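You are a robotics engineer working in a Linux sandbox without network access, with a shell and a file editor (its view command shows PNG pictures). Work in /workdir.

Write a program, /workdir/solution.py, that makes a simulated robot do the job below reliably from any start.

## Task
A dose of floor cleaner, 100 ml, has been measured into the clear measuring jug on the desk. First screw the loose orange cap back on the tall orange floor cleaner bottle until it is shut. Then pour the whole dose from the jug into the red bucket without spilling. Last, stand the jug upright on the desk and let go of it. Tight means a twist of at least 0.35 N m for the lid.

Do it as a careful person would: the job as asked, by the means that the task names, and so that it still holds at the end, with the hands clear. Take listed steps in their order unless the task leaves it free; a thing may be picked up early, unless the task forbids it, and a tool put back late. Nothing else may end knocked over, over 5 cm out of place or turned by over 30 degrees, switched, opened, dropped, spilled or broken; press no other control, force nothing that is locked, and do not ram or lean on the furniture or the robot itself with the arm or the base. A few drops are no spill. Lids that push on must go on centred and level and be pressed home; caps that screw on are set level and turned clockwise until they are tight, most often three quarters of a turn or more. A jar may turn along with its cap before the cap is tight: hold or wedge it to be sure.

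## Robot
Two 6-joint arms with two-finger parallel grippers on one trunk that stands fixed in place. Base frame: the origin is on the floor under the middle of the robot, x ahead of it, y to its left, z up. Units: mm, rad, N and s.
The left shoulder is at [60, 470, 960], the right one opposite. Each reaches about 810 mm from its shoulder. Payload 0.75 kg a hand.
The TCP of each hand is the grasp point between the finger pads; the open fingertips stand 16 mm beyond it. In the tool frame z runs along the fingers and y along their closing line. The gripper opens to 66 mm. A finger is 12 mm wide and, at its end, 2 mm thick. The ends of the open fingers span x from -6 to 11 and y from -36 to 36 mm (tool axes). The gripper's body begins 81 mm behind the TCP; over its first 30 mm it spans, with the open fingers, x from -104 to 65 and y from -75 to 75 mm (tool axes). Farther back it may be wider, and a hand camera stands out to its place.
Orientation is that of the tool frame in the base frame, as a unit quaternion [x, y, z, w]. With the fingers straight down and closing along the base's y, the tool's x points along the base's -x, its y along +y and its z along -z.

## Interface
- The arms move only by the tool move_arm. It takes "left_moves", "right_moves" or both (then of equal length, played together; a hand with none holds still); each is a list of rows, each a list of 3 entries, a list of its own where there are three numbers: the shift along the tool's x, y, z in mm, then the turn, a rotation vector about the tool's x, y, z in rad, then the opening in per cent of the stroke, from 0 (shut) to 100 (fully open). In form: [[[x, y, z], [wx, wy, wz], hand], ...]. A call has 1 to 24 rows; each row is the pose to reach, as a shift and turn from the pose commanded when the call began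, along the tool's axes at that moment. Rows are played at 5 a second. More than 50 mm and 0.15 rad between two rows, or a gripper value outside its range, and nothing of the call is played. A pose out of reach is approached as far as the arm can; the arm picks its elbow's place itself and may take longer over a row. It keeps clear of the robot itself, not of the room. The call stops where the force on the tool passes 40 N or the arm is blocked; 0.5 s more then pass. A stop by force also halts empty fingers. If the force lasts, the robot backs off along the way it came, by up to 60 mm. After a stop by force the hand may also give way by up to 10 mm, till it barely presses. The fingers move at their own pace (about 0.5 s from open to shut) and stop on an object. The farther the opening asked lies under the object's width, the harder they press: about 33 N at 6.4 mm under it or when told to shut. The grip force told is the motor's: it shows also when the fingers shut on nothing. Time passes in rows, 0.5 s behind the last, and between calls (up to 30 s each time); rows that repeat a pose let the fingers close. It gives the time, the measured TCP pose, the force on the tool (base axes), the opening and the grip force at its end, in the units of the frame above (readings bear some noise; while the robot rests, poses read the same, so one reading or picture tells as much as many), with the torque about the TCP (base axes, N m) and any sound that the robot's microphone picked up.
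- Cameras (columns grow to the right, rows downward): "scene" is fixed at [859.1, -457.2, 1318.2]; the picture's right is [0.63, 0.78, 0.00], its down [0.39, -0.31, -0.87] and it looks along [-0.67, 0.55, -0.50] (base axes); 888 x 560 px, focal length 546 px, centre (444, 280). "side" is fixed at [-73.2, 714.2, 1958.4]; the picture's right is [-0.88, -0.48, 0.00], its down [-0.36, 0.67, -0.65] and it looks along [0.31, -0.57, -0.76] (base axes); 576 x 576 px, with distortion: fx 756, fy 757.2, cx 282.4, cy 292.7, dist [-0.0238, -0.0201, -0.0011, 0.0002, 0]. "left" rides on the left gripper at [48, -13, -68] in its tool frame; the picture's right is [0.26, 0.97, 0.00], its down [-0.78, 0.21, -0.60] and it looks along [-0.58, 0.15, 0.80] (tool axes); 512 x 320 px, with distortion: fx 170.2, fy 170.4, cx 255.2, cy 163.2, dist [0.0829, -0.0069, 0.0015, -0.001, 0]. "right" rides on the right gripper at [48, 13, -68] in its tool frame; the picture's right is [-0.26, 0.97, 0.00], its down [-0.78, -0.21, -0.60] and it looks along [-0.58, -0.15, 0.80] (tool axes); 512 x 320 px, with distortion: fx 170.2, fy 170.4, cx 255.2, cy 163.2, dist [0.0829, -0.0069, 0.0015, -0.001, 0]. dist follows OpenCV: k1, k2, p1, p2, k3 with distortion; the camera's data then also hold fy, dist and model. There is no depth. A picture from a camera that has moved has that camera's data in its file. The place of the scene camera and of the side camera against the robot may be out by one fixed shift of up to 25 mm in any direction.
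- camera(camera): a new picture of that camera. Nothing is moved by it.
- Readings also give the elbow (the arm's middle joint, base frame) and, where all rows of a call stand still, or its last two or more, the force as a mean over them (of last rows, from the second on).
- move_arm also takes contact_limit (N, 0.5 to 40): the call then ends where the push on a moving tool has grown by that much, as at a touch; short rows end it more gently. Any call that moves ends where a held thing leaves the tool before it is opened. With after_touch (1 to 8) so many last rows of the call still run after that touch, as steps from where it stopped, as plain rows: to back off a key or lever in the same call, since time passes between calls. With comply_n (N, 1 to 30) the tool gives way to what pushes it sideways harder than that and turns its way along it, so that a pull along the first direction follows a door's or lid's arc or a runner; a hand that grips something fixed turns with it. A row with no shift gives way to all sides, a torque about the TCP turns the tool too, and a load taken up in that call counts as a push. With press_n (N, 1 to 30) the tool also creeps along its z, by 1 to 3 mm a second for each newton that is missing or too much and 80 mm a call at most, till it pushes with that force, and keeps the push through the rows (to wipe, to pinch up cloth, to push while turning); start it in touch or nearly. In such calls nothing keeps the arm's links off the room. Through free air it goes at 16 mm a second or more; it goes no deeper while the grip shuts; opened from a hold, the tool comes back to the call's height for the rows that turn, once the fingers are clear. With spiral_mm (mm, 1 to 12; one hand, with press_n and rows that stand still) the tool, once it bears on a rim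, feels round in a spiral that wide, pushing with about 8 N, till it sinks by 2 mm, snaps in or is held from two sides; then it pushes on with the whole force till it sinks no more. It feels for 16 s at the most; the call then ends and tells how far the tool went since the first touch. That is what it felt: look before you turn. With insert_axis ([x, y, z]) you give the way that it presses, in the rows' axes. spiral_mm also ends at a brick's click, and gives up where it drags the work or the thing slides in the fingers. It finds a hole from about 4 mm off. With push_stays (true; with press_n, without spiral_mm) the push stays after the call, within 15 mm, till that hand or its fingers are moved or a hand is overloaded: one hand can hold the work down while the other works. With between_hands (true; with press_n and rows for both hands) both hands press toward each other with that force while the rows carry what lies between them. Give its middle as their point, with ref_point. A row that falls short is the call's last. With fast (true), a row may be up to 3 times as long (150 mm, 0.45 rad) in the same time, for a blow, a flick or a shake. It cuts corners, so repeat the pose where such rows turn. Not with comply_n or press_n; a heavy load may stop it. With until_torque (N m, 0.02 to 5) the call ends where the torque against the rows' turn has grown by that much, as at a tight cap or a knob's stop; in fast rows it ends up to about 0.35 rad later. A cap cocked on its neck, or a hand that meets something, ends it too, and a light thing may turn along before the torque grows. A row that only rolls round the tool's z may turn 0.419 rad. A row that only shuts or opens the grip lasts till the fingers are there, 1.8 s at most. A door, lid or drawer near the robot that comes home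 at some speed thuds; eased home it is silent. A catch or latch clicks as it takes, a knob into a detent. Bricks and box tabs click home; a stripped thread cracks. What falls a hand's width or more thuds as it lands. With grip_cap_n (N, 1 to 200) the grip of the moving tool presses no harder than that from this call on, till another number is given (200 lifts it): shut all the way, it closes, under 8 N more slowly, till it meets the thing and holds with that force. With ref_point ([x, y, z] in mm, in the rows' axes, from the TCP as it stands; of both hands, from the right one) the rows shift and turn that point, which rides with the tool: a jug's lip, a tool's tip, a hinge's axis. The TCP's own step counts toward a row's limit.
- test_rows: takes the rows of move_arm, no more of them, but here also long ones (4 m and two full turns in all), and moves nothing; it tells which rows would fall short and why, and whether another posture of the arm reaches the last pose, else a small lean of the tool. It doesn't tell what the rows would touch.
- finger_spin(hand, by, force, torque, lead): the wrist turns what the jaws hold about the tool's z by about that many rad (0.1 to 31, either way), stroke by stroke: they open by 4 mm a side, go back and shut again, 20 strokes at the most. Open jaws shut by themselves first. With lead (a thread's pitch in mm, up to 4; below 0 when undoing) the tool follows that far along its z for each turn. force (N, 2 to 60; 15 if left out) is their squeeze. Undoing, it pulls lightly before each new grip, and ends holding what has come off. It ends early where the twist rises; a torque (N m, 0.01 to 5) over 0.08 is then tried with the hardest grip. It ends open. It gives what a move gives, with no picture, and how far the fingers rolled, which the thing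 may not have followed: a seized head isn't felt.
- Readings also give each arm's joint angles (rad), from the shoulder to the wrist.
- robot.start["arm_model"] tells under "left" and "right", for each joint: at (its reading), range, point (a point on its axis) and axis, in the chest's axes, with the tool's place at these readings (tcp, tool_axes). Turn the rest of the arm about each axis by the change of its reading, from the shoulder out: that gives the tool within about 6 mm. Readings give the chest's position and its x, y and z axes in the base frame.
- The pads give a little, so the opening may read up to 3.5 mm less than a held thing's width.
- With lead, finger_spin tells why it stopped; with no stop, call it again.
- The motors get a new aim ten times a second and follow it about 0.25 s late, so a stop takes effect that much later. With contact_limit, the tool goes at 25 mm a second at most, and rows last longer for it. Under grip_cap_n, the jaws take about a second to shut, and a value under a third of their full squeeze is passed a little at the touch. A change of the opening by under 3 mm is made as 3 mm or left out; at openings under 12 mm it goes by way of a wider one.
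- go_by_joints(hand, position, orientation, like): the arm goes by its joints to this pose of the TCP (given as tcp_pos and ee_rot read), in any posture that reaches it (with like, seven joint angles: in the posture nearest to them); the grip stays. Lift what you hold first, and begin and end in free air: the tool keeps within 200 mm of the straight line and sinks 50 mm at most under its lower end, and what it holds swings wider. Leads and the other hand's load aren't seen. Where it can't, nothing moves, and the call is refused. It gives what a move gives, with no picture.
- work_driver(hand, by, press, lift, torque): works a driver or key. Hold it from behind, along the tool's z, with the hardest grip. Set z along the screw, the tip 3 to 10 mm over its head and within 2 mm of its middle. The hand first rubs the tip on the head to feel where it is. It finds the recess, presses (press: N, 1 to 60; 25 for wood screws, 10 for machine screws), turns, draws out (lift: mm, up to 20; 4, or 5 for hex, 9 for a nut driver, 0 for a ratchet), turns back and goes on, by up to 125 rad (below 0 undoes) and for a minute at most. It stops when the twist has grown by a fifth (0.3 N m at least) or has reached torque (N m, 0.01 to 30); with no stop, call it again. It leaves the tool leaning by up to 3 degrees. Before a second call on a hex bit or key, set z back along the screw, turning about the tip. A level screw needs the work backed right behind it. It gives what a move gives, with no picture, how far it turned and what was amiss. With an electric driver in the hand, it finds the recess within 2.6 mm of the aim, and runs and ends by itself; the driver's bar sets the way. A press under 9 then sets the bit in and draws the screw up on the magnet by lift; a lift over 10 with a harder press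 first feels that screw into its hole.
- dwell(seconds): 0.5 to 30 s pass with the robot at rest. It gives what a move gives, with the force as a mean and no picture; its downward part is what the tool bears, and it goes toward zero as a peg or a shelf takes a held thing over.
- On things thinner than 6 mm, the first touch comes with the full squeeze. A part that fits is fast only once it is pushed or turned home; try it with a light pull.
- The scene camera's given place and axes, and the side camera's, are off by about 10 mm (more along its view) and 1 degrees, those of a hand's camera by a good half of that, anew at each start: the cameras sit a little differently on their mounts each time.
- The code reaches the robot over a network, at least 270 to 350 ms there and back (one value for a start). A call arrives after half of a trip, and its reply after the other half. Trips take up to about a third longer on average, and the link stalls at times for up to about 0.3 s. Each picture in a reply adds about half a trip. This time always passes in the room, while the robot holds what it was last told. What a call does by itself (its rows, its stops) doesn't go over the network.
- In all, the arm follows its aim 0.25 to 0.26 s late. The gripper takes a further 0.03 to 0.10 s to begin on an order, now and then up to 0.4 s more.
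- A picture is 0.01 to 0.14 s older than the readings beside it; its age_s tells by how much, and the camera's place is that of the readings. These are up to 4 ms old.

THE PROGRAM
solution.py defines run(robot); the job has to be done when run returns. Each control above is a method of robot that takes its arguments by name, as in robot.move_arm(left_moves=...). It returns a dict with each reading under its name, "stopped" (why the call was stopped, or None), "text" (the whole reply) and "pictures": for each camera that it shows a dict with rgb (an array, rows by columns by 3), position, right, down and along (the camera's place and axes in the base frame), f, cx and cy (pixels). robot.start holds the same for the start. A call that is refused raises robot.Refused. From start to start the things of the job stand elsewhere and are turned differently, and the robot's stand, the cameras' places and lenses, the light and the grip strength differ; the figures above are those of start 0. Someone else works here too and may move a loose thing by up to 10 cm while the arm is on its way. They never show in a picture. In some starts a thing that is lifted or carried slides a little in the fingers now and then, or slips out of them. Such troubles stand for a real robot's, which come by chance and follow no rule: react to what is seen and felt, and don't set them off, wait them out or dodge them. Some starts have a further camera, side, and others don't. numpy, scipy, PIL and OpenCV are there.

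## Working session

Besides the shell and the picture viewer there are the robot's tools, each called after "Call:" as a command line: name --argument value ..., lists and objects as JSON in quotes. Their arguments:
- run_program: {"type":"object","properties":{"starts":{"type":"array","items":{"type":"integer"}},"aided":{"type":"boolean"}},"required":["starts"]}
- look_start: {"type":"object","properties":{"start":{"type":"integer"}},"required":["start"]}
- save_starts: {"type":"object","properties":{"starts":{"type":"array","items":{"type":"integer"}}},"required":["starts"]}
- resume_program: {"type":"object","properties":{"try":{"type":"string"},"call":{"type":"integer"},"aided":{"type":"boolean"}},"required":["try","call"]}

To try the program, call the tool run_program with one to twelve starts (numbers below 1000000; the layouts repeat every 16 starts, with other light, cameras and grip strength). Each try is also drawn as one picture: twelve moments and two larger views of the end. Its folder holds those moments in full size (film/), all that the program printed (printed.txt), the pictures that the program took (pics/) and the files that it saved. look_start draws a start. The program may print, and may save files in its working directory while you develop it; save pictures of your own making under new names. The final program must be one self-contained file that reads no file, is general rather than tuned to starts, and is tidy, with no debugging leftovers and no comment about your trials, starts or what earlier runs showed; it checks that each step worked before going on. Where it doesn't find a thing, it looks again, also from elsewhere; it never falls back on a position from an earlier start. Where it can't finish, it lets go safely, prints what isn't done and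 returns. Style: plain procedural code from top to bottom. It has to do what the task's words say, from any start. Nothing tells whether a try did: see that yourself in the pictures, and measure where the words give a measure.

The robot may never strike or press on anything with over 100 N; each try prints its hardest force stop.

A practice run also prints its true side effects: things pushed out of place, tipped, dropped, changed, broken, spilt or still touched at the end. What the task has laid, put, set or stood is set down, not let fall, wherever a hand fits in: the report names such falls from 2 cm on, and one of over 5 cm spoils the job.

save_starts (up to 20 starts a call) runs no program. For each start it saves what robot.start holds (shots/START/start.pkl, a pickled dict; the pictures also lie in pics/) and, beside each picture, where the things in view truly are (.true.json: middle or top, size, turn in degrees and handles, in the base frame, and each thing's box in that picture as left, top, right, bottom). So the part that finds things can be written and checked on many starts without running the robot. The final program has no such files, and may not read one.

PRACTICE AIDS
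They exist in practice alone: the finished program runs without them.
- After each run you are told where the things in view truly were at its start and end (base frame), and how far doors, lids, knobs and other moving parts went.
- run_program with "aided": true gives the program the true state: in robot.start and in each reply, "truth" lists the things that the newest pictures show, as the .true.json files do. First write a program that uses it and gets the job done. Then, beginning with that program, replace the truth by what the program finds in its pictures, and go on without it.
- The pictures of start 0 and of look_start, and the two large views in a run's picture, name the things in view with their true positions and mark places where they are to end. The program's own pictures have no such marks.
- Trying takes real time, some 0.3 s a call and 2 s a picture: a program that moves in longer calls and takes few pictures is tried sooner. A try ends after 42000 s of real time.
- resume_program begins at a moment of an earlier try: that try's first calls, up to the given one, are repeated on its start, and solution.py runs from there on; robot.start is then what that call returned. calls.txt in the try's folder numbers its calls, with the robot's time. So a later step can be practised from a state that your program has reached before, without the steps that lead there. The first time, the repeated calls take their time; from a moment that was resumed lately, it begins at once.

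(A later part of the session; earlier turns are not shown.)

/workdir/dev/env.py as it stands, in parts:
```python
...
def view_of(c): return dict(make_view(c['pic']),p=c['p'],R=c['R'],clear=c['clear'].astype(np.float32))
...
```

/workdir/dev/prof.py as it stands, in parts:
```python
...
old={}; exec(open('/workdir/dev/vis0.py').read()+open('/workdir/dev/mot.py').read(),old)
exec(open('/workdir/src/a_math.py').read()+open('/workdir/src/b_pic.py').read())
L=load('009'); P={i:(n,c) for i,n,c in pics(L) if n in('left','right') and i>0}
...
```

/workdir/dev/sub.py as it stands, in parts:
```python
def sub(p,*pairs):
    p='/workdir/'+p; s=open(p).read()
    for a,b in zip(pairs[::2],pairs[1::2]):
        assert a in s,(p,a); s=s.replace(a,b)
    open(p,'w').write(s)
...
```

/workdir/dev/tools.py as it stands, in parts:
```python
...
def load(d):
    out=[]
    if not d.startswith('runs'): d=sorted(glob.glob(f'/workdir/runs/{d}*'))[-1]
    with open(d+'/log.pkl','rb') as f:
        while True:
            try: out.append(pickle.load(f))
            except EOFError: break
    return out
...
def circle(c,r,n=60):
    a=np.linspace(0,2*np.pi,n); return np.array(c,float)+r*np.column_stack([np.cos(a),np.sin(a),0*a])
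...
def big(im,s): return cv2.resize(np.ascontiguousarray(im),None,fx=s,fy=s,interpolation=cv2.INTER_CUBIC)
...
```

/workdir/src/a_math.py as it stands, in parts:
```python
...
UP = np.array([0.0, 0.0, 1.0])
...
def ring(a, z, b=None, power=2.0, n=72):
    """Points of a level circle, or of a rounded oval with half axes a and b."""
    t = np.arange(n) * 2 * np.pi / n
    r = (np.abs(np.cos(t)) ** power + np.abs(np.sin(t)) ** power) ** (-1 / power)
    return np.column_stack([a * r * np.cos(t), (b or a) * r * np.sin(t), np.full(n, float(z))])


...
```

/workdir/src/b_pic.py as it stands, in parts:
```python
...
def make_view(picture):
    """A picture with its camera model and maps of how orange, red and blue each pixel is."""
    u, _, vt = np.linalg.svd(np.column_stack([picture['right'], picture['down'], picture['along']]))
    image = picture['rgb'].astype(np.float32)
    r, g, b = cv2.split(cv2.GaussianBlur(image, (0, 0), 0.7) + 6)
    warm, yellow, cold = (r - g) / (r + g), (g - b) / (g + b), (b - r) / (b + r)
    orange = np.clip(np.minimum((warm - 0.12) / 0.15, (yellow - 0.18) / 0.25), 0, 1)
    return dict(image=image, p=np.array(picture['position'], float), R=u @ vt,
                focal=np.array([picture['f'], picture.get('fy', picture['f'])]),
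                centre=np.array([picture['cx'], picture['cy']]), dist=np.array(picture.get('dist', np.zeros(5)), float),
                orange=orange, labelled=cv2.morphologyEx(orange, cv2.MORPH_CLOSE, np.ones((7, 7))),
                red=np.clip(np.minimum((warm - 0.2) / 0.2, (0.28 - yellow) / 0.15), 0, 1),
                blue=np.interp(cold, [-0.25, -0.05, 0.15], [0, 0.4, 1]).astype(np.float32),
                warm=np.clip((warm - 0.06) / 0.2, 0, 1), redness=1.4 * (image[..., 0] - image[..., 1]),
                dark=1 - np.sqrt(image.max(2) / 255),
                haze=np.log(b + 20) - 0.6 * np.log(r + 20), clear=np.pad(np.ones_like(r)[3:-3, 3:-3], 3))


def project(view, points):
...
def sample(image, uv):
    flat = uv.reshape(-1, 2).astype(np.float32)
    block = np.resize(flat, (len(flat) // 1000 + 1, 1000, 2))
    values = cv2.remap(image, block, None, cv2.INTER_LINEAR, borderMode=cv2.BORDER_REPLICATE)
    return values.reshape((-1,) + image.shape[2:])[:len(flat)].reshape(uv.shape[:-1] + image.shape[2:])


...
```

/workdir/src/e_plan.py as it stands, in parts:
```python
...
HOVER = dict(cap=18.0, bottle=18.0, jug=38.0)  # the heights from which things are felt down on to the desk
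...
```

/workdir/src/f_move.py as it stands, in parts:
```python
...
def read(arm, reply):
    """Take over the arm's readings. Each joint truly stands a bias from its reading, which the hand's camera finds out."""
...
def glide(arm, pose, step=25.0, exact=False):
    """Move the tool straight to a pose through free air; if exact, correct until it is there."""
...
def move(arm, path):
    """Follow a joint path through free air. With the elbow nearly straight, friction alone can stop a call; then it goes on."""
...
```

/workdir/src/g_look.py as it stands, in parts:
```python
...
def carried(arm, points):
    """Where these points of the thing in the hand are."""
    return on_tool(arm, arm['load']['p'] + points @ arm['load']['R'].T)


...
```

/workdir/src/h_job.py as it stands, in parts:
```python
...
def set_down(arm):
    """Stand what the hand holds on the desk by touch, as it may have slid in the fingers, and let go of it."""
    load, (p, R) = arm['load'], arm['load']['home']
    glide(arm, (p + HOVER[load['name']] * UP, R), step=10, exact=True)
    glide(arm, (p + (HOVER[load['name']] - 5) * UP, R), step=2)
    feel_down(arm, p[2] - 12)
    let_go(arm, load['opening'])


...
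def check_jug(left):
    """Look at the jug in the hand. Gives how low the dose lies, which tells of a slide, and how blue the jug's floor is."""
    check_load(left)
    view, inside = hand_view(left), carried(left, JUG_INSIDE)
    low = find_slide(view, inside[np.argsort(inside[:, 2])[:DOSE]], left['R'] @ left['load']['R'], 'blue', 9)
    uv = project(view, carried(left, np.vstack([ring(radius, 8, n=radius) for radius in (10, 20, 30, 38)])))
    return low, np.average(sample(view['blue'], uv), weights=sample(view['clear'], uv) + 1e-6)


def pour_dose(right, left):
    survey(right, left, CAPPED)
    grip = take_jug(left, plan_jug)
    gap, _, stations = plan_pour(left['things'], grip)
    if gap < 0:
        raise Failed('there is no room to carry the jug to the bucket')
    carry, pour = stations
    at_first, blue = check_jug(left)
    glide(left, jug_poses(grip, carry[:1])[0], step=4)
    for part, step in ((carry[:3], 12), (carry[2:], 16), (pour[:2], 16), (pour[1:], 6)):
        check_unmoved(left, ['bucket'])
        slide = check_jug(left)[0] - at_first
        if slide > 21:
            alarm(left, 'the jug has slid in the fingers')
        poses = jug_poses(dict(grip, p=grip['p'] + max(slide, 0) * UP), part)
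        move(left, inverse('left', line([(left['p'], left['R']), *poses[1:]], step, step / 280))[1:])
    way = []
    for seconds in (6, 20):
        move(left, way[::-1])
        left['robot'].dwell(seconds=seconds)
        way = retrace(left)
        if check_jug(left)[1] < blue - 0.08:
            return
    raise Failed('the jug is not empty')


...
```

```bash
cd /workdir && cat > dev/empt.py <<'E'
exec(open('dev/env.py').read())
import itertools
fs=sorted(glob.glob('dev/rims2/*.pkl')); ims=[]
for run,g in itertools.groupby(fs,key=lambda f:f[10:-8]):
    g=[pickle.load(open(f,'rb')) for f in g]
    if len(g)not in(6,7): continue
    out=[]
    for c in (g[0],g[4],g[5]):
        v=view_of(c); arm=dict(p=c['ap'],R=c['aR'],load=c['load'])
        uv=project(v,carried(arm,np.vstack([ring(r,8,n=r) for r in (10,20,30,38)]))); w=sample(v['clear'],uv)+1e-6
        rgb=np.average(sample(v['image'],uv),0,w); out.append('%s b%.2f'%(str(rgb.round().astype(int).tolist()).ljust(16),np.average(sample(v['blue'],uv),weights=w)))
        if c is not g[4]:
            m=uv.mean(0).astype(int); im=c['pic']['rgb'].copy()
            for q in uv[-38::2].astype(int): cv2.circle(im,tuple(q),0,(255,255,0))
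            ims.append(cv2.resize(im[40:260,140:400],None,fx=.75,fy=.75,interpolation=cv2.INTER_AREA))
    print(run.ljust(12),*out)
while len(ims)%8: ims.append(ims[0]*0)
cv2.imwrite('dev/v.png',np.vstack([np.hstack(ims[i:i+8]) for i in range(0,len(ims),8)])[...,::-1])
E
python3 dev/empt.py
```

```text
036_start15  [107, 110, 122]  b0.72 [112, 107, 102]  b0.47 [165, 161, 151]  b0.41
036_start2   [80, 79, 85]     b0.66 [114, 110, 106]  b0.53 [160, 153, 136]  b0.34
036_start6   [90, 80, 74]     b0.38 [74, 75, 79]     b0.63 [169, 150, 120]  b0.16
036_start8   [102, 99, 102]   b0.57 [124, 116, 105]  b0.39 [156, 149, 133]  b0.34
037_start17  [95, 88, 86]     b0.50 [71, 70, 74]     b0.62 [117, 127, 114]  b0.56
037_start19  [110, 108, 106]  b0.52 [120, 113, 102]  b0.45 [151, 143, 121]  b0.29
037_start20  [99, 96, 99]     b0.57 [103, 98, 92]    b0.44 [150, 142, 126]  b0.33
037_start21  [134, 121, 119]  b0.41 [127, 114, 105]  b0.40 [171, 151, 128]  b0.22
038_start17  [103, 96, 95]    b0.52 [67, 66, 71]     b0.64 [120, 125, 110]  b0.49
038_start18  [103, 99, 99]    b0.54 [115, 105, 95]   b0.41 [170, 155, 126]  b0.21
038_start22  [85, 77, 73]     b0.46 [66, 64, 69]     b0.60 [169, 149, 115]  b0.13
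038_start26  [102, 105, 114]  b0.69 [121, 121, 117]  b0.52 [158, 157, 146]  b0.43
038_start28  [113, 115, 118]  b0.62 [120, 119, 109]  b0.47 [184, 178, 155]  b0.33
038_start29  [128, 129, 134]  b0.61 [117, 113, 106]  b0.45 [168, 158, 141]  b0.33
038_start36  [102, 102, 107]  b0.63 [98, 95, 90]     b0.52 [152, 148, 131]  b0.35
038_start41  [127, 130, 135]  b0.63 [133, 133, 128]  b0.51 [180, 178, 162]  b0.40
```

View /workdir/dev/v.png

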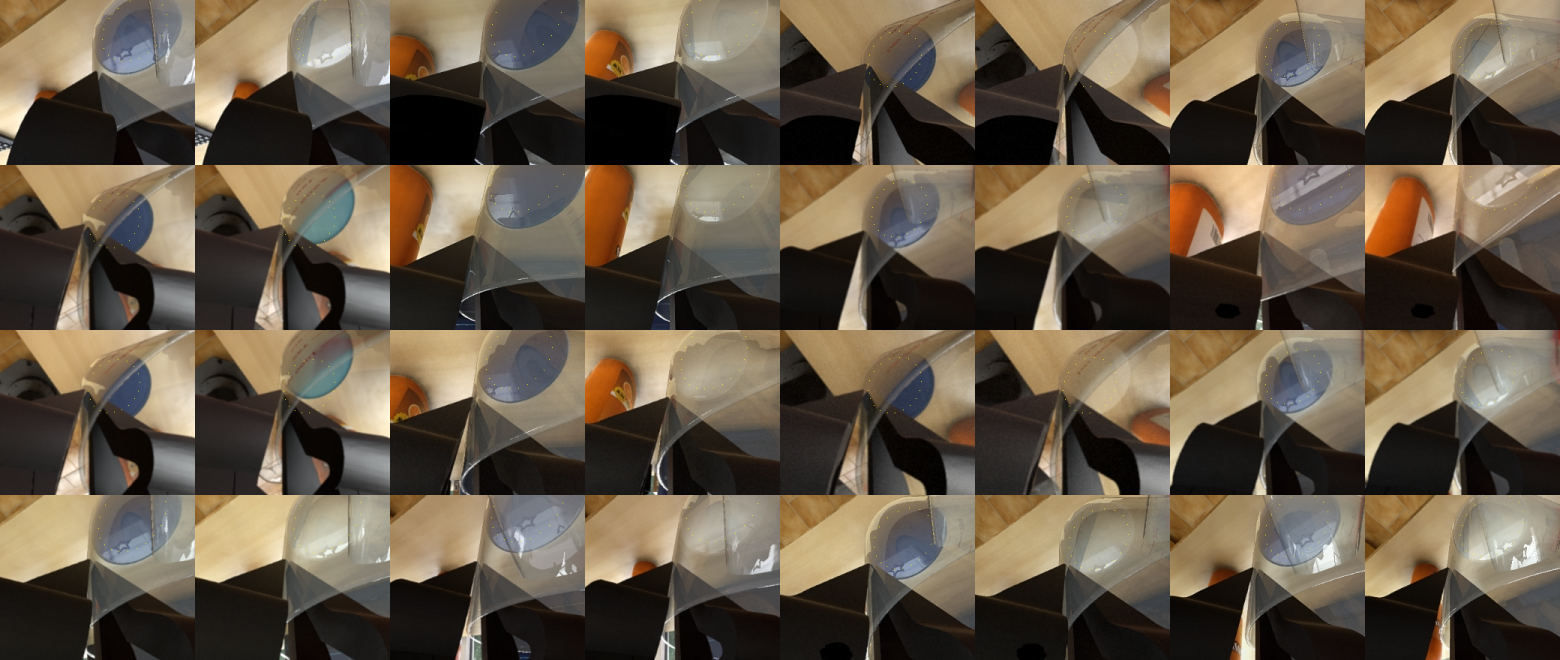

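```bash
cd /workdir && ls runs | tail -12; ls runs/038_start17 runs/038_start17/film; cat runs/038_start17/printed.txt; cat > /tmp/a.py <<'E'
exec(open('dev/env.py').read())
L=load('runs/038_start17')
for i in (165,189,203,len(L)-1):
    print(i,[t for t in L[i][2].get('truth',[]) if t['name'] in('measuring jug','bucket')])
ims=[]
for i,(n,kw,o) in enumerate(L):
    if n=='camera' and i>160: print(i,kw,end=' ')
E
python3 /tmp/a.py
```

```text
037_start21
037_start23
037_start27
037_start30
038_start17
038_start18
038_start22
038_start26
038_start28
038_start29
038_start36
038_start41
runs/038_start17:
calls.txt
film
film.png
log.pkl
pics
printed.txt
solution.py

runs/038_start17/film:
00_0s.png
01_36s.png
02_71s.png
03_119s.png
04_167s.png
05_229s.png
06_307s.png
07_347s.png
08_484s.png
09_573s.png
10_644s.png
11_686s.png
 cap#22 w38.1; f12 u18 s-1 z985 t26; f9 u0 s0 z973 t0; hook True #71
 2.39 2.27! 0.05! jug#164 w4.5; 2/0.52 2/0.54 6/0.54 3/0.73 7/0.64 0/0.49 -2/0.50Trouble in pouring the dose: the jug is not empty.
 f25;Trouble in pouring the dose: the jug cannot be found.
Trouble in pouring the dose: the jug cannot be found.
Trouble in pouring the dose: the jug cannot be found.
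Trouble in pouring the dose: the jug cannot be found.
Not done: pouring the dose; standing the jug on the desk
165 [{'name': 'measuring jug', 'centre': [343.0, 38.0, 803.0], 'size': [173.0, 120.0, 145.0], 'yaw': 176.0, 'tilt': 2, 'foot_top_z': [728.0, 879.0], 'handles': [[263.0, 44.0, 808.0]]}, {'name': 'bucket', 'centre': [414.0, 252.0, 862.0], 'size': [260.0, 256.0, 265.0], 'yaw': -179.0, 'tilt': 0, 'foot_top_z': [730.0, 995.0]}]
189 [{'name': 'measuring jug', 'centre': [359.0, 42.0, 843.0], 'size': [173.0, 120.0, 145.0], 'yaw': -169.0, 'tilt': 14, 'foot_top_z': [748.0, 939.0], 'handles': [[280.0, 26.0, 832.0]]}, {'name': 'bucket', 'centre': [414.0, 252.0, 862.0], 'size': [260.0, 256.0, 265.0], 'yaw': -179.0, 'tilt': 0, 'foot_top_z': [730.0, 995.0]}]
203 [{'name': 'measuring jug', 'centre': [358.0, 42.0, 839.0], 'size': [173.0, 120.0, 145.0], 'yaw': -169.0, 'tilt': 14, 'foot_top_z': [744.0, 934.0], 'handles': [[279.0, 26.0, 828.0]]}, {'name': 'bucket', 'centre': [414.0, 252.0, 862.0], 'size': [260.0, 256.0, 265.0], 'yaw': -179.0, 'tilt': 0, 'foot_top_z': [730.0, 995.0]}]
311 [{'name': 'measuring jug', 'centre': [368.0, 47.0, 802.0], 'size': [173.0, 120.0, 145.0], 'yaw': -156.0, 'tilt': 0, 'foot_top_z': [730.0, 875.0], 'handles': [[295.0, 13.0, 810.0]]}, {'name': 'bucket', 'centre': [414.0, 252.0, 862.0], 'size': [260.0, 256.0, 265.0], 'yaw': -179.0, 'tilt': 0, 'foot_top_z': [730.0, 995.0]}]
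165 {'camera': 'left'} 167 {'camera': 'scene'} 168 {'camera': 'left'} 170 {'camera': 'scene'} 171 {'camera': 'left'} 174 {'camera': 'scene'} 175 {'camera': 'left'} 177 {'camera': 'scene'} 178 {'camera': 'left'} 189 {'camera': 'left'} 203 {'camera': 'left'} 236 {'camera': 'side'} 237 {'camera': 'scene'} 239 {'camera': 'right'} 241 {'camera': 'right'} 243 {'camera': 'right'} 245 {'camera': 'right'} 247 {'camera': 'right'} 249 {'camera': 'right'} 251 {'camera': 'right'} 255 {'camera': 'side'} 256 {'camera': 'scene'} 258 {'camera': 'right'} 260 {'camera': 'right'} 262 {'camera': 'right'} 264 {'camera': 'right'} 266 {'camera': 'right'} 268 {'camera': 'right'} 270 {'camera': 'right'} 274 {'camera': 'side'} 275 {'camera': 'scene'} 277 {'camera': 'right'} 279 {'camera': 'right'} 281 {'camera': 'right'} 283 {'camera': 'right'} 285 {'camera': 'right'} 287 {'camera': 'right'} 289 {'camera': 'right'} 293 {'camera': 'side'} 294 {'camera': 'scene'} 296 {'camera': 'right'} 298 {'camera': 'right'} 300 {'camera': 'right'} 302 {'camera': 'right'} 304 {'camera': 'right'} 306 {'camera': 'right'} 308 {'camera': 'right'} 
```

```bash
cd /workdir && cat > /tmp/a.py <<'E'
exec(open('dev/env.py').read())
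L=load('runs/038_start17')
def pic(i):
    n,kw,o=L[i]; return o['pictures'][kw['camera']]
ims=[big(pic(i)['rgb'][30:190,200:400],2) for i in (165,178,189,203)]
row=[]
for i in (236,237,239,241):
    v=make_view(pic(i)); u=project(v,np.array([360.,45,770])).astype(int); im=np.pad(pic(i)['rgb'],((80,80),(80,80),(0,0)))
    u=np.clip(u,0,[im.shape[1]-161,im.shape[0]-161]); row.append(cv2.resize(im[u[1]+16:u[1]+144,u[0]:u[0]+160],(400,320)))
cv2.imwrite('dev/v.png',np.vstack([np.hstack(ims),np.hstack(row)])[...,::-1])
E
python3 /tmp/a.py
```

```text
(no output)
```

View /workdir/dev/v.png

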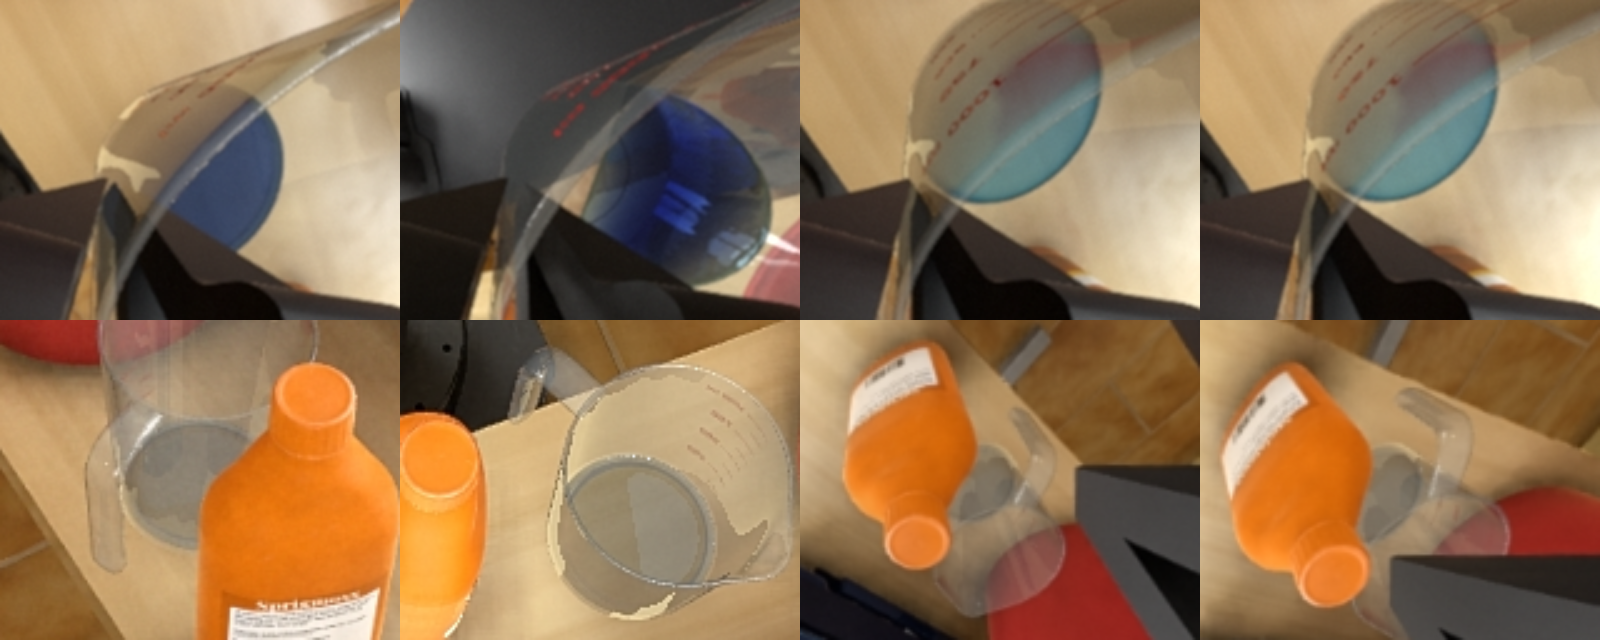

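```bash
cd /workdir && python3 - <<'E'
import cv2,glob,numpy as np
ims=[]
for r in ('038_start17','037_start17','038_start26','038_start22'):
    f=sorted(glob.glob(f'runs/{r}/film/*.png'))[-1]; im=cv2.imread(f); print(im.shape); ims.append(im)
h=min(i.shape[0] for i in ims);w=min(i.shape[1] for i in ims)
cv2.imwrite('dev/v.png',np.vstack([np.hstack([i[:h,:w] for i in ims[:2]]),np.hstack([i[:h,:w] for i in ims[2:]])]))
E
```

```text
(400, 640, 3)
(400, 640, 3)
(400, 640, 3)
(400, 640, 3)
```

View /workdir/dev/v.png

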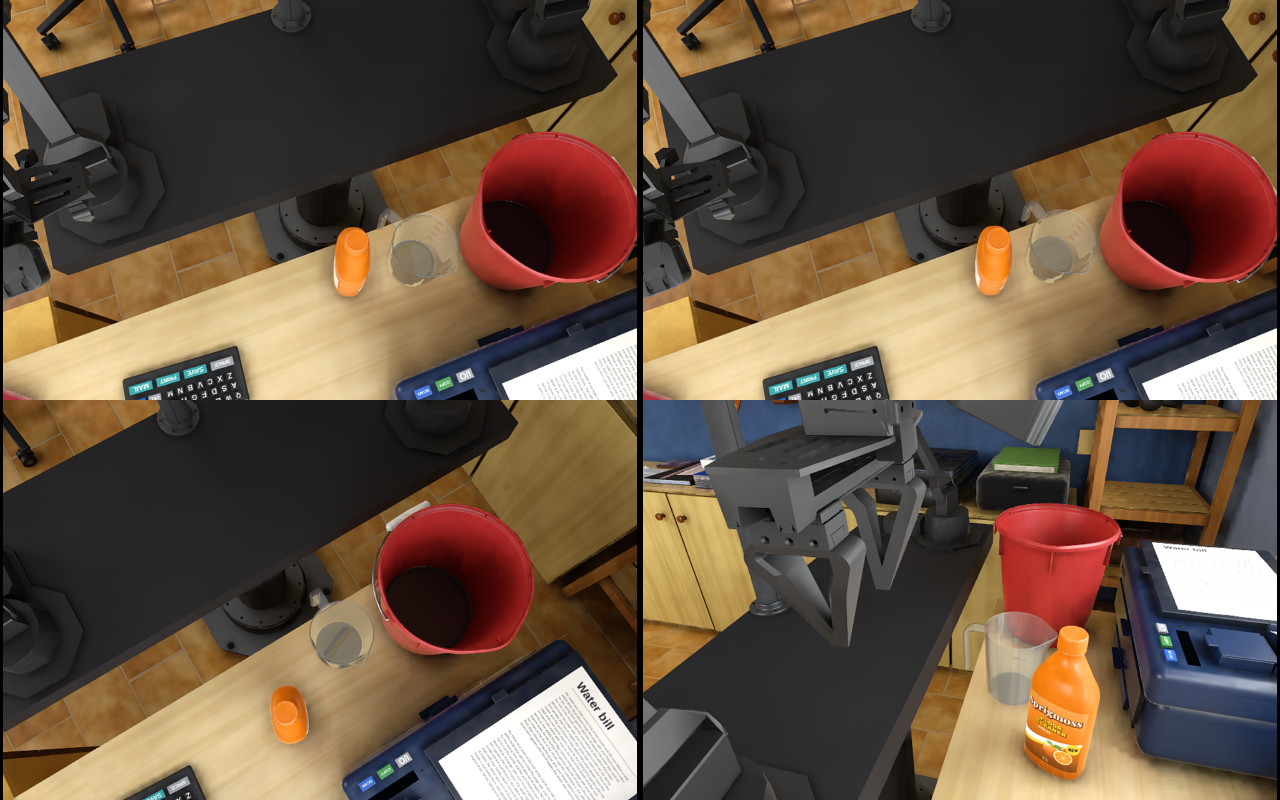

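```bash
cd /workdir && cp -r src dev/src_ctx9 && python3 - <<'E'
exec(open('dev/sub.py').read())
sub('src/b_pic.py',"warm=np.clip((warm - 0.06) / 0.2, 0, 1), redness=","warm=np.clip((warm - 0.06) / 0.2, 0, 1), navy=-yellow, redness=")
sub('src/h_job.py',"np.average(sample(view['blue'], uv), weights","np.average(sample(view['navy'], uv), weights",
 "check_jug(left)[1] < blue - 0.08","check_jug(left)[1] < blue - 0.025",
 """    glide(arm, (p + (HOVER[load['name']] - 5) * UP, R), step=2)
""","""    above = arm['p'][2]
    for _ in range(4):  # the shoulder is first got out of its friction, which would feel like a touch
        if arm['p'][2] > above - 3:
            move(arm, [arm['q'] + [0, 0.008, 0, 0, 0, 0]])
""")
E
cat > dev/empt2.py <<'E'
exec(open('dev/env.py').read())
import itertools
fs=sorted(glob.glob('dev/rims2/*.pkl'))
for run,g in itertools.groupby(fs,key=lambda f:f[10:-8]):
    out=[]
    for f in g:
        c=pickle.load(open(f,'rb')); v=view_of(c); arm=dict(p=c['ap'],R=c['aR'],load=c['load'])
        uv=project(v,carried(arm,np.vstack([ring(r,8,n=r) for r in (10,20,30,38)]))); out.append(np.average(sample(v['navy'],uv),weights=sample(v['clear'],uv)+1e-6))
    print(run.ljust(12),np.round(np.array(out)-out[0],3)[1:])
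E
python3 dev/empt2.py; sed -i 's/%d\/%.2f/%d\/%.3f/' dev/wrap.py; dev/build.sh dev/log.py dev/wrap.py
```

```text
036_start14  [-0.01  0.   -0.01  0.02  0.01  0.01  0.02]
036_start15  [ 0.01  0.02 -0.02 -0.07 -0.08]
036_start1   [-0.   -0.01 -0.01  0.   -0.01  0.01  0.   -0.01 -0.01]
036_start2   [ 0.01  0.03  0.01 -0.04 -0.09]
036_start6   [-0.    0.01  0.11  0.06 -0.08]
036_start8   [ 0.01  0.02 -0.01 -0.05 -0.07]
037_start17  [ 0.    0.01  0.09  0.05 -0.05]
037_start19  [ 0.01  0.02  0.03 -0.03 -0.07]
037_start20  [ 0.01  0.02 -0.   -0.04 -0.07]
037_start21  [ 0.    0.01  0.03 -0.02 -0.07]
038_start17  [ 0.    0.02  0.09  0.05 -0.07 -0.07]
038_start18  [ 0.01  0.02  0.01 -0.04 -0.1 ]
038_start22  [ 0.    0.01  0.11  0.06 -0.11]
038_start26  [ 0.01  0.03 -0.   -0.05 -0.07]
038_start28  [ 0.    0.01 -0.01 -0.05 -0.08]
038_start29  [-0.01  0.    0.   -0.05 -0.08]
038_start36  [ 0.01  0.01  0.   -0.04 -0.08]
038_start41  [ 0.01  0.02  0.   -0.03 -0.06]
```

Call:
run_program --starts '[100,101,102,103,104,105,106,107]'

```text
start 100: the program ran to its end; ended at 514 s after 270 calls; force stops 0; side effects: none; picture: runs/039_start100/film.png
truly, at the start (base frame, mm): cleaner bottle middle [487.0, -86.0, 854.0], turned -52.0 degrees; measuring jug middle [395.0, 90.0, 802.0], turned 180.0 degrees; bucket middle [450.0, 290.0, 862.0], turned -90.0 degrees; office desk top [450.0, 130.0, 730.0], turned -90.0 degrees; bucket handle middle [326.0, 290.0, 968.0], turned to 93.0 degrees (shut 93.0, open -93.0); keyboard mail key middle [478.0, -476.0, 746.0], slid to -0.0 (shut 0.0, open 2.0)
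truly, at the end (base frame, mm): cleaner bottle middle [473.0, -108.0, 854.0], turned -40.0 degrees; measuring jug middle [403.0, 87.0, 802.0], turned 172.0 degrees; bucket middle [450.0, 290.0, 862.0], turned -90.0 degrees; office desk top [450.0, 130.0, 730.0], turned -90.0 degrees; bucket handle middle [326.0, 290.0, 968.0], turned to 93.0 degrees (shut 93.0, open -93.0); lid middle [473.0, -108.0, 970.0], turned -13.0 degrees
truly, parts that move: bucket handle turns from 93 (shut) to -93 (open) degrees: 93 at the start, 93 to 93 on the way, 93 at the end; keyboard mail key slides from 0 (shut) to 2 (open) mm: -0 at the start, -0 to -0 on the way, -0 at the end; printer scan key slides from 0 (shut) to 2 (open) mm: -0 at the start, -0 to -0 on the way, -0 at the end; keyboard space key slides from 0 (shut) to 2 (open) mm: -0 at the start, -0 to -0 on the way, -0 at the end; keyboard z key slides from 0 (shut) to 2 (open) mm: -0 at the start, -0 to -0 on the way, -0 at the end; printer copy key slides from 0 (shut) to 2 (open) mm: -0 at the start, -0 to -0 on the way, -0 at the end; keyboard x key slides from 0 (shut) to 2 (open) mm: -0 at the start, -0 to -0 on the way, -0 at the end; keyboard a key slides from 0 (shut) to 2 (open) mm: -0 at the start, -0 to -0 on the way, -0 at the end
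 bottle#21 w33.3; f12; cap#69 w37.7; f9; f9; hook True #114
 2.39 2.36 0.15! jug#212 w2.7; -10/0.019 -3/0.030 -3/0.039 3/0.036 5/-0.006 17/-0.060 f12;The cap is tight, the dose is in the bucket and the jug stands on the desk.

start 101: the program ran to its end; ended at 414 s after 207 calls; force stops 0; side effects: none; picture: runs/039_start101/film.png
truly, at the start (base frame, mm): cleaner bottle middle [423.0, -118.0, 854.0], turned -34.0 degrees; measuring jug middle [471.0, 32.0, 802.0], turned -7.0 degrees; bucket middle [398.0, 248.0, 862.0], turned -179.0 degrees; office desk top [400.0, 80.0, 730.0], turned -90.0 degrees; bucket handle middle [396.0, 372.0, 968.0], turned to 93.0 degrees (shut 93.0, open -93.0); keyboard print key middle [431.0, -474.0, 746.0], slid to -0.0 (shut 0.0, open 2.0); keyboard mail key middle [428.0, -526.0, 746.0], slid to -0.0 (shut 0.0, open 2.0); keyboard save key middle [435.0, -422.0, 746.0], slid to -0.0 (shut 0.0, open 2.0); keyboard m key middle [457.0, -477.0, 746.0], slid to -0.0 (shut 0.0, open 2.0); keyboard n key middle [458.0, -458.0, 746.0], slid to -0.0 (shut 0.0, open 2.0); keyboard back key middle [455.0, -506.0, 746.0], slid to -0.0 (shut 0.0, open 2.0); keyboard b key middle [460.0, -439.0, 746.0], slid to -0.0 (shut 0.0, open 2.0); keyboard enter key middle [453.0, -534.0, 746.0], slid to -0.0 (shut 0.0, open 2.0); keyboard v key middle [461.0, -420.0, 746.0], slid to -0.0 (shut 0.0, open 2.0); keyboard space key middle [438.0, -370.0, 746.0], slid to -0.0 (shut 0.0, open 2.0); keyboard c key middle [462.0, -401.0, 746.0], slid to -0.0 (shut 0.0, open 2.0)
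truly, at the end (base frame, mm): cleaner bottle middle [425.0, -118.0, 854.0], turned -36.0 degrees; measuring jug middle [479.0, 21.0, 802.0], turned -15.0 degrees; bucket middle [398.0, 248.0, 862.0], turned -179.0 degrees; office desk top [400.0, 80.0, 730.0], turned -90.0 degrees; bucket handle middle [396.0, 372.0, 968.0], turned to 93.0 degrees (shut 93.0, open -93.0); lid middle [425.0, -118.0, 970.0], turned -56.0 degrees
truly, parts that move: bucket handle turns from 93 (shut) to -93 (open) degrees: 93 at the start, 93 to 93 on the way, 93 at the end; keyboard print key slides from 0 (shut) to 2 (open) mm: -0 at the start, -0 to -0 on the way, -0 at the end; keyboard mail key slides from 0 (shut) to 2 (open) mm: -0 at the start, -0 to -0 on the way, -0 at the end; keyboard save key slides from 0 (shut) to 2 (open) mm: -0 at the start, -0 to -0 on the way, -0 at the end; keyboard m key slides from 0 (shut) to 2 (open) mm: -0 at the start, -0 to -0 on the way, -0 at the end; keyboard n key slides from 0 (shut) to 2 (open) mm: -0 at the start, -0 to -0 on the way, -0 at the end; keyboard back key slides from 0 (shut) to 2 (open) mm: -0 at the start, -0 to -0 on the way, -0 at the end; keyboard b key slides from 0 (shut) to 2 (open) mm: -0 at the start, -0 to -0 on the way, -0 at the end
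 cap#19 w37.8; f12; f10; hook True #64
 2.39 2.35 0.18! jug#155 w3.0; -2/0.017 -4/0.015 -7/0.023 6/0.032 10/-0.011 24/-0.072 f24;The cap is tight, the dose is in the bucket and the jug stands on the desk.

start 102: the program ran to its end; ended at 590 s after 325 calls; force stops 0; side effects: none; picture: runs/039_start102/film.png
truly, at the start (base frame, mm): cleaner bottle middle [424.0, -141.0, 854.0], turned -47.0 degrees; measuring jug middle [302.0, -101.0, 802.0], turned -180.0 degrees; bucket middle [372.0, 221.0, 862.0], turned 180.0 degrees; office desk top [350.0, 30.0, 730.0], turned -90.0 degrees; bucket handle middle [373.0, 345.0, 968.0], turned to 93.0 degrees (shut 93.0, open -93.0); keyboard save key middle [385.0, -472.0, 746.0], slid to -0.0 (shut 0.0, open 2.0); keyboard print key middle [381.0, -524.0, 746.0], slid to -0.0 (shut 0.0, open 2.0); keyboard space key middle [388.0, -420.0, 746.0], slid to -0.0 (shut 0.0, open 2.0); keyboard v key middle [411.0, -470.0, 746.0], slid to -0.0 (shut 0.0, open 2.0); keyboard b key middle [410.0, -489.0, 746.0], slid to -0.0 (shut 0.0, open 2.0); keyboard c key middle [412.0, -451.0, 746.0], slid to -0.0 (shut 0.0, open 2.0); keyboard n key middle [408.0, -508.0, 746.0], slid to -0.0 (shut 0.0, open 2.0); keyboard x key middle [414.0, -432.0, 746.0], slid to -0.0 (shut 0.0, open 2.0); keyboard m key middle [407.0, -527.0, 746.0], slid to -0.0 (shut 0.0, open 2.0); keyboard z key middle [415.0, -413.0, 746.0], slid to -0.0 (shut 0.0, open 2.0); keyboard g key middle [429.0, -486.0, 746.0], slid to -0.0 (shut 0.0, open 2.0)
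truly, at the end (base frame, mm): cleaner bottle middle [426.0, -131.0, 854.0], turned -14.0 degrees; measuring jug middle [314.0, -28.0, 802.0], turned -175.0 degrees; bucket middle [372.0, 221.0, 862.0], turned 180.0 degrees; office desk top [350.0, 30.0, 730.0], turned -90.0 degrees; bucket handle middle [373.0, 345.0, 968.0], turned to 93.0 degrees (shut 93.0, open -93.0); lid middle [426.0, -131.0, 969.0], turned -100.0 degrees; keyboard save key middle [385.0, -472.0, 746.0], slid to -0.0 (shut 0.0, open 2.0); keyboard space key middle [388.0, -420.0, 746.0], slid to -0.0 (shut 0.0, open 2.0)
truly, parts that move: bucket handle turns from 93 (shut) to -93 (open) degrees: 93 at the start, 93 to 93 on the way, 93 at the end; keyboard save key slides from 0 (shut) to 2 (open) mm: -0 at the start, -0 to -0 on the way, -0 at the end; keyboard print key slides from 0 (shut) to 2 (open) mm: -0 at the start, -0 to -0 on the way, -0 at the end; keyboard space key slides from 0 (shut) to 2 (open) mm: -0 at the start, -0 to -0 on the way, -0 at the end; keyboard v key slides from 0 (shut) to 2 (open) mm: -0 at the start, -0 to -0 on the way, -0 at the end; keyboard b key slides from 0 (shut) to 2 (open) mm: -0 at the start, -0 to -0 on the way, -0 at the end; keyboard c key slides from 0 (shut) to 2 (open) mm: -0 at the start, -0 to -0 on the way, -0 at the end; keyboard n key slides from 0 (shut) to 2 (open) mm: -0 at the start, -0 to -0 on the way, -0 at the end
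 jug#24 w3.7; f12; bottle#81 w32.6; f12; cap#124 w37.7; f12; f9; hook True #174
 2.39 2.28! 0.12! jug#264 w4.8; 3/-0.021 4/-0.016 4/-0.014 -10/0.098 -2/0.024 -7/-0.120 f11;The cap is tight, the dose is in the bucket and the jug stands on the desk.

start 103: the program ran to its end; ended at 470 s after 236 calls; force stops 0; side effects: none; picture: runs/039_start103/film.png
truly, at the start (base frame, mm): cleaner bottle middle [442.0, -78.0, 854.0], turned -29.0 degrees; measuring jug middle [379.0, 69.0, 802.0], turned 9.0 degrees; bucket middle [400.0, 290.0, 862.0], turned -90.0 degrees; office desk top [400.0, 130.0, 730.0], turned -90.0 degrees; bucket handle middle [276.0, 290.0, 968.0], turned to 93.0 degrees (shut 93.0, open -93.0); keyboard mail key middle [428.0, -476.0, 746.0], slid to -0.0 (shut 0.0, open 2.0); keyboard print key middle [431.0, -424.0, 746.0], slid to -0.0 (shut 0.0, open 2.0); keyboard enter key middle [453.0, -484.0, 746.0], slid to -0.0 (shut 0.0, open 2.0); keyboard back key middle [455.0, -456.0, 746.0], slid to -0.0 (shut 0.0, open 2.0); keyboard m key middle [457.0, -427.0, 746.0], slid to -0.0 (shut 0.0, open 2.0); keyboard save key middle [435.0, -372.0, 746.0], slid to -0.0 (shut 0.0, open 2.0); keyboard n key middle [458.0, -408.0, 746.0], slid to -0.0 (shut 0.0, open 2.0); printer power key middle [607.0, 60.0, 922.0], slid to -0.0 (shut 0.0, open 2.0); keyboard l key middle [474.0, -462.0, 746.0], slid to -0.0 (shut 0.0, open 2.0); keyboard k key middle [475.0, -443.0, 746.0], slid to -0.0 (shut 0.0, open 2.0); keyboard b key middle [460.0, -389.0, 746.0], slid to -0.0 (shut 0.0, open 2.0)
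truly, at the end (base frame, mm): cleaner bottle middle [435.0, -79.0, 854.0], turned -25.0 degrees; measuring jug middle [367.0, 68.0, 802.0], turned 21.0 degrees; bucket middle [400.0, 290.0, 862.0], turned -90.0 degrees; office desk top [400.0, 130.0, 730.0], turned -90.0 degrees; bucket handle middle [276.0, 290.0, 968.0], turned to 93.0 degrees (shut 93.0, open -93.0)
truly, parts that move: bucket handle turns from 93 (shut) to -93 (open) degrees: 93 at the start, 93 to 93 on the way, 93 at the end; keyboard mail key slides from 0 (shut) to 2 (open) mm: -0 at the start, -0 to -0 on the way, -0 at the end; keyboard print key slides from 0 (shut) to 2 (open) mm: -0 at the start, -0 to -0 on the way, -0 at the end; keyboard enter key slides from 0 (shut) to 2 (open) mm: -0 at the start, -0 to -0 on the way, -0 at the end; keyboard back key slides from 0 (shut) to 2 (open) mm: -0 at the start, -0 to -0 on the way, -0 at the end; keyboard m key slides from 0 (shut) to 2 (open) mm: -0 at the start, -0 to -0 on the way, -0 at the end; keyboard save key slides from 0 (shut) to 2 (open) mm: -0 at the start, -0 to -0 on the way, -0 at the end; keyboard n key slides from 0 (shut) to 2 (open) mm: -0 at the start, -0 to -0 on the way, -0 at the end
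 cap#19 w38.2; f13; f10; hook True #69
 2.39 2.39 2.39 2.15! 0.05! jug#173 w4.4; -4/-0.041 -3/-0.037 -6/0.008 -1/0.033 -6/-0.011 -9/-0.111 f11;The cap is tight, the dose is in the bucket and the jug stands on the desk.

start 104: the program ran to its end; ended at 626 s after 333 calls; force stops 0; side effects: none; picture: runs/039_start104/film.png
truly, at the start (base frame, mm): cleaner bottle middle [438.0, -85.0, 854.0], turned -111.0 degrees; measuring jug middle [345.0, 90.0, 802.0], turned 180.0 degrees; bucket middle [396.0, 310.0, 862.0], turned -97.0 degrees; office desk top [400.0, 130.0, 730.0], turned -90.0 degrees; bucket handle middle [273.0, 325.0, 968.0], turned to 93.0 degrees (shut 93.0, open -93.0); keyboard mail key middle [428.0, -476.0, 746.0], slid to -0.0 (shut 0.0, open 2.0); keyboard print key middle [431.0, -424.0, 746.0], slid to -0.0 (shut 0.0, open 2.0); keyboard enter key middle [453.0, -484.0, 746.0], slid to -0.0 (shut 0.0, open 2.0); keyboard back key middle [455.0, -456.0, 746.0], slid to -0.0 (shut 0.0, open 2.0); keyboard m key middle [457.0, -427.0, 746.0], slid to -0.0 (shut 0.0, open 2.0); keyboard save key middle [435.0, -372.0, 746.0], slid to -0.0 (shut 0.0, open 2.0); keyboard n key middle [458.0, -408.0, 746.0], slid to -0.0 (shut 0.0, open 2.0); keyboard l key middle [474.0, -462.0, 746.0], slid to -0.0 (shut 0.0, open 2.0); keyboard k key middle [475.0, -443.0, 746.0], slid to -0.0 (shut 0.0, open 2.0); keyboard b key middle [460.0, -389.0, 746.0], slid to -0.0 (shut 0.0, open 2.0)
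truly, at the end (base frame, mm): cleaner bottle middle [446.0, -93.0, 854.0], turned 166.0 degrees; measuring jug middle [356.0, 85.0, 802.0], turned 159.0 degrees; bucket middle [396.0, 310.0, 862.0], turned -97.0 degrees; office desk top [400.0, 130.0, 730.0], turned -90.0 degrees; bucket handle middle [273.0, 325.0, 968.0], turned to 93.0 degrees (shut 93.0, open -93.0)
truly, parts that move: bucket handle turns from 93 (shut) to -93 (open) degrees: 93 at the start, 93 to 93 on the way, 93 at the end; keyboard mail key slides from 0 (shut) to 2 (open) mm: -0 at the start, -0 to -0 on the way, -0 at the end; keyboard print key slides from 0 (shut) to 2 (open) mm: -0 at the start, -0 to -0 on the way, -0 at the end; keyboard enter key slides from 0 (shut) to 2 (open) mm: -0 at the start, -0 to -0 on the way, -0 at the end; keyboard back key slides from 0 (shut) to 2 (open) mm: -0 at the start, -0 to -0 on the way, -0 at the end; keyboard m key slides from 0 (shut) to 2 (open) mm: -0 at the start, -0 to -0 on the way, -0 at the end; keyboard save key slides from 0 (shut) to 2 (open) mm: -0 at the start, -0 to -0 on the way, -0 at the end; keyboard n key slides from 0 (shut) to 2 (open) mm: -0 at the start, -0 to -0 on the way, -0 at the end
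 bottle#21 w33.3; f15; cap#65 w38.2; f11; f9; hook True #112
 2.39 2.21! 0.06! jug#207 w3.4; -8/-0.003 -6/0.001 -6/0.022 3/0.023 14/0.017Trouble in pouring the dose: the jug has slid in the fingers.
 f19; jug#280 w3.7; -6/0.005 -9/0.008 -2/0.027 4/0.024 7/-0.014 18/-0.082 f26;The cap is tight, the dose is in the bucket and the jug stands on the desk.

start 105: the program ran to its end; ended at 484 s after 255 calls; force stops 0; side effects: none; picture: runs/039_start105/film.png
truly, at the start (base frame, mm): cleaner bottle middle [351.0, -219.0, 854.0], turned 68.0 degrees; measuring jug middle [302.0, -31.0, 802.0], turned 173.0 degrees; bucket middle [350.0, 190.0, 862.0], turned -90.0 degrees; office desk top [350.0, 30.0, 730.0], turned -90.0 degrees; bucket handle middle [226.0, 190.0, 968.0], turned to 93.0 degrees (shut 93.0, open -93.0); printer scan key middle [557.0, -112.0, 922.0], slid to -0.0 (shut 0.0, open 2.0); printer copy key middle [557.0, -76.0, 922.0], slid to -0.0 (shut 0.0, open 2.0); printer power key middle [557.0, -40.0, 922.0], slid to -0.0 (shut 0.0, open 2.0)
truly, at the end (base frame, mm): cleaner bottle middle [363.0, -186.0, 854.0], turned 149.0 degrees; measuring jug middle [313.0, -31.0, 802.0], turned 164.0 degrees; bucket middle [350.0, 190.0, 862.0], turned -90.0 degrees; office desk top [350.0, 30.0, 730.0], turned -90.0 degrees; bucket handle middle [226.0, 190.0, 968.0], turned to 93.0 degrees (shut 93.0, open -93.0); lid middle [363.0, -186.0, 970.0], turned -33.0 degrees
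truly, parts that move: bucket handle turns from 93 (shut) to -93 (open) degrees: 93 at the start, 93 to 93 on the way, 93 at the end; printer scan key slides from 0 (shut) to 2 (open) mm: -0 at the start, -0 to -0 on the way, -0 at the end; printer copy key slides from 0 (shut) to 2 (open) mm: -0 at the start, -0 to -0 on the way, -0 at the end; printer power key slides from 0 (shut) to 2 (open) mm: -0 at the start, -0 to -0 on the way, -0 at the end; keyboard save key slides from 0 (shut) to 2 (open) mm: -0 at the start, -0 to -0 on the way, -0 at the end; keyboard space key slides from 0 (shut) to 2 (open) mm: -0 at the start, -0 to -0 on the way, -0 at the end; keyboard z key slides from 0 (shut) to 2 (open) mm: -0 at the start, -0 to -0 on the way, -0 at the end; keyboard x key slides from 0 (shut) to 2 (open) mm: -0 at the start, -0 to -0 on the way, -0 at the end
 bottle#20 w33.6; f12; cap#65 w38.4; f12; f10; hook True #109
 2.39 2.22! 0.06! jug#199 w3.0; -4/0.005 -5/0.014 -3/0.051 0/0.039 5/-0.019 15/-0.062 f11;The cap is tight, the dose is in the bucket and the jug stands on the desk.

start 106: the program ran to its end; ended at 541 s after 289 calls; force stops 0; side effects: none; picture: runs/039_start106/film.png
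truly, at the start (base frame, mm): cleaner bottle middle [446.0, -123.0, 854.0], turned -101.0 degrees; measuring jug middle [345.0, 40.0, 802.0], turned 180.0 degrees; bucket middle [400.0, 240.0, 862.0], turned -90.0 degrees; office desk top [400.0, 80.0, 730.0], turned -90.0 degrees; bucket handle middle [276.0, 240.0, 968.0], turned to 93.0 degrees (shut 93.0, open -93.0); keyboard print key middle [431.0, -474.0, 746.0], slid to -0.0 (shut 0.0, open 2.0); keyboard mail key middle [428.0, -526.0, 746.0], slid to -0.0 (shut 0.0, open 2.0); keyboard save key middle [435.0, -422.0, 746.0], slid to -0.0 (shut 0.0, open 2.0); keyboard m key middle [457.0, -477.0, 746.0], slid to -0.0 (shut 0.0, open 2.0); keyboard n key middle [458.0, -458.0, 746.0], slid to -0.0 (shut 0.0, open 2.0); keyboard back key middle [455.0, -506.0, 746.0], slid to -0.0 (shut 0.0, open 2.0); keyboard b key middle [460.0, -439.0, 746.0], slid to -0.0 (shut 0.0, open 2.0); keyboard enter key middle [453.0, -534.0, 746.0], slid to -0.0 (shut 0.0, open 2.0); keyboard v key middle [461.0, -420.0, 746.0], slid to -0.0 (shut 0.0, open 2.0); keyboard space key middle [438.0, -370.0, 746.0], slid to -0.0 (shut 0.0, open 2.0); keyboard c key middle [462.0, -401.0, 746.0], slid to -0.0 (shut 0.0, open 2.0)
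truly, at the end (base frame, mm): cleaner bottle middle [442.0, -126.0, 854.0], turned -17.0 degrees; measuring jug middle [354.0, 40.0, 802.0], turned 169.0 degrees; bucket middle [400.0, 240.0, 862.0], turned -90.0 degrees; bucket handle middle [276.0, 240.0, 968.0], turned to 93.0 degrees (shut 93.0, open -93.0); lid middle [442.0, -126.0, 970.0], turned 72.0 degrees
truly, parts that move: bucket handle turns from 93 (shut) to -93 (open) degrees: 93 at the start, 93 to 93 on the way, 93 at the end; keyboard print key slides from 0 (shut) to 2 (open) mm: -0 at the start, -0 to -0 on the way, -0 at the end; keyboard mail key slides from 0 (shut) to 2 (open) mm: -0 at the start, -0 to -0 on the way, -0 at the end; keyboard save key slides from 0 (shut) to 2 (open) mm: -0 at the start, -0 to -0 on the way, -0 at the end; keyboard m key slides from 0 (shut) to 2 (open) mm: -0 at the start, -0 to -0 on the way, -0 at the end; keyboard n key slides from 0 (shut) to 2 (open) mm: -0 at the start, -0 to -0 on the way, -0 at the end; keyboard back key slides from 0 (shut) to 2 (open) mm: -0 at the start, -0 to -0 on the way, -0 at the end; keyboard b key slides from 0 (shut) to 2 (open) mm: -0 at the start, -0 to -0 on the way, -0 at the end
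 bottle#21 w33.3; !26 the held thing left th;Trouble in putting the cap on: the bottle slipped out of the fingers.
 bottle#50 w33.3; f15; cap#98 w38.5; f13; f9; hook True #144
 2.38 2.36 0.22! jug#233 w3.9; -6/0.041 -5/0.049 -5/0.056 -2/0.029 1/-0.015 12/-0.045 f13;The cap is tight, the dose is in the bucket and the jug stands on the desk.

start 107: the program ran to its end; ended at 552 s after 285 calls; force stops 0; side effects: none; picture: runs/039_start107/film.png
truly, at the start (base frame, mm): cleaner bottle middle [459.0, -130.0, 854.0], turned 97.0 degrees; measuring jug middle [351.0, 1.0, 802.0], turned 1.0 degrees; bucket middle [400.0, 240.0, 862.0], turned -90.0 degrees; office desk top [400.0, 80.0, 730.0], turned -90.0 degrees; bucket handle middle [276.0, 240.0, 968.0], turned to 93.0 degrees (shut 93.0, open -93.0); keyboard print key middle [431.0, -474.0, 746.0], slid to -0.0 (shut 0.0, open 2.0); keyboard mail key middle [428.0, -526.0, 746.0], slid to -0.0 (shut 0.0, open 2.0); keyboard save key middle [435.0, -422.0, 746.0], slid to -0.0 (shut 0.0, open 2.0); keyboard m key middle [457.0, -477.0, 746.0], slid to -0.0 (shut 0.0, open 2.0); keyboard n key middle [458.0, -458.0, 746.0], slid to -0.0 (shut 0.0, open 2.0); keyboard back key middle [455.0, -506.0, 746.0], slid to -0.0 (shut 0.0, open 2.0); keyboard b key middle [460.0, -439.0, 746.0], slid to -0.0 (shut 0.0, open 2.0); keyboard enter key middle [453.0, -534.0, 746.0], slid to -0.0 (shut 0.0, open 2.0); keyboard v key middle [461.0, -420.0, 746.0], slid to -0.0 (shut 0.0, open 2.0); keyboard space key middle [438.0, -370.0, 746.0], slid to -0.0 (shut 0.0, open 2.0); keyboard c key middle [462.0, -401.0, 746.0], slid to -0.0 (shut 0.0, open 2.0)
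truly, at the end (base frame, mm): cleaner bottle middle [434.0, -127.0, 854.0], turned 173.0 degrees; measuring jug middle [356.0, 1.0, 802.0], turned -9.0 degrees; bucket middle [400.0, 240.0, 862.0], turned -90.0 degrees; office desk top [400.0, 80.0, 730.0], turned -90.0 degrees; bucket handle middle [276.0, 240.0, 968.0], turned to 93.0 degrees (shut 93.0, open -93.0); lid middle [434.0, -127.0, 970.0], turned -48.0 degrees
truly, parts that move: bucket handle turns from 93 (shut) to -93 (open) degrees: 93 at the start, 93 to 93 on the way, 93 at the end; keyboard print key slides from 0 (shut) to 2 (open) mm: -0 at the start, -0 to -0 on the way, -0 at the end; keyboard mail key slides from 0 (shut) to 2 (open) mm: -0 at the start, -0 to -0 on the way, -0 at the end; keyboard save key slides from 0 (shut) to 2 (open) mm: -0 at the start, -0 to -0 on the way, -0 at the end; keyboard m key slides from 0 (shut) to 2 (open) mm: -0 at the start, -0 to -0 on the way, -0 at the end; keyboard n key slides from 0 (shut) to 2 (open) mm: -0 at the start, -0 to -0 on the way, -0 at the end; keyboard back key slides from 0 (shut) to 2 (open) mm: -0 at the start, -0 to -0 on the way, -0 at the end; keyboard b key slides from 0 (shut) to 2 (open) mm: -0 at the start, -0 to -0 on the way, -0 at the end
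 bottle#25 w32.8; f14; cap#70 w38.4; f11; f9; hook True #124
 2.39 2.29! 0.10! jug#221 w3.6; -7/0.182 -7/0.169 -7/0.184 -6/0.122 -2/0.091 3/-0.082 f15;The cap is tight, the dose is in the bucket and the jug stands on the desk.
```

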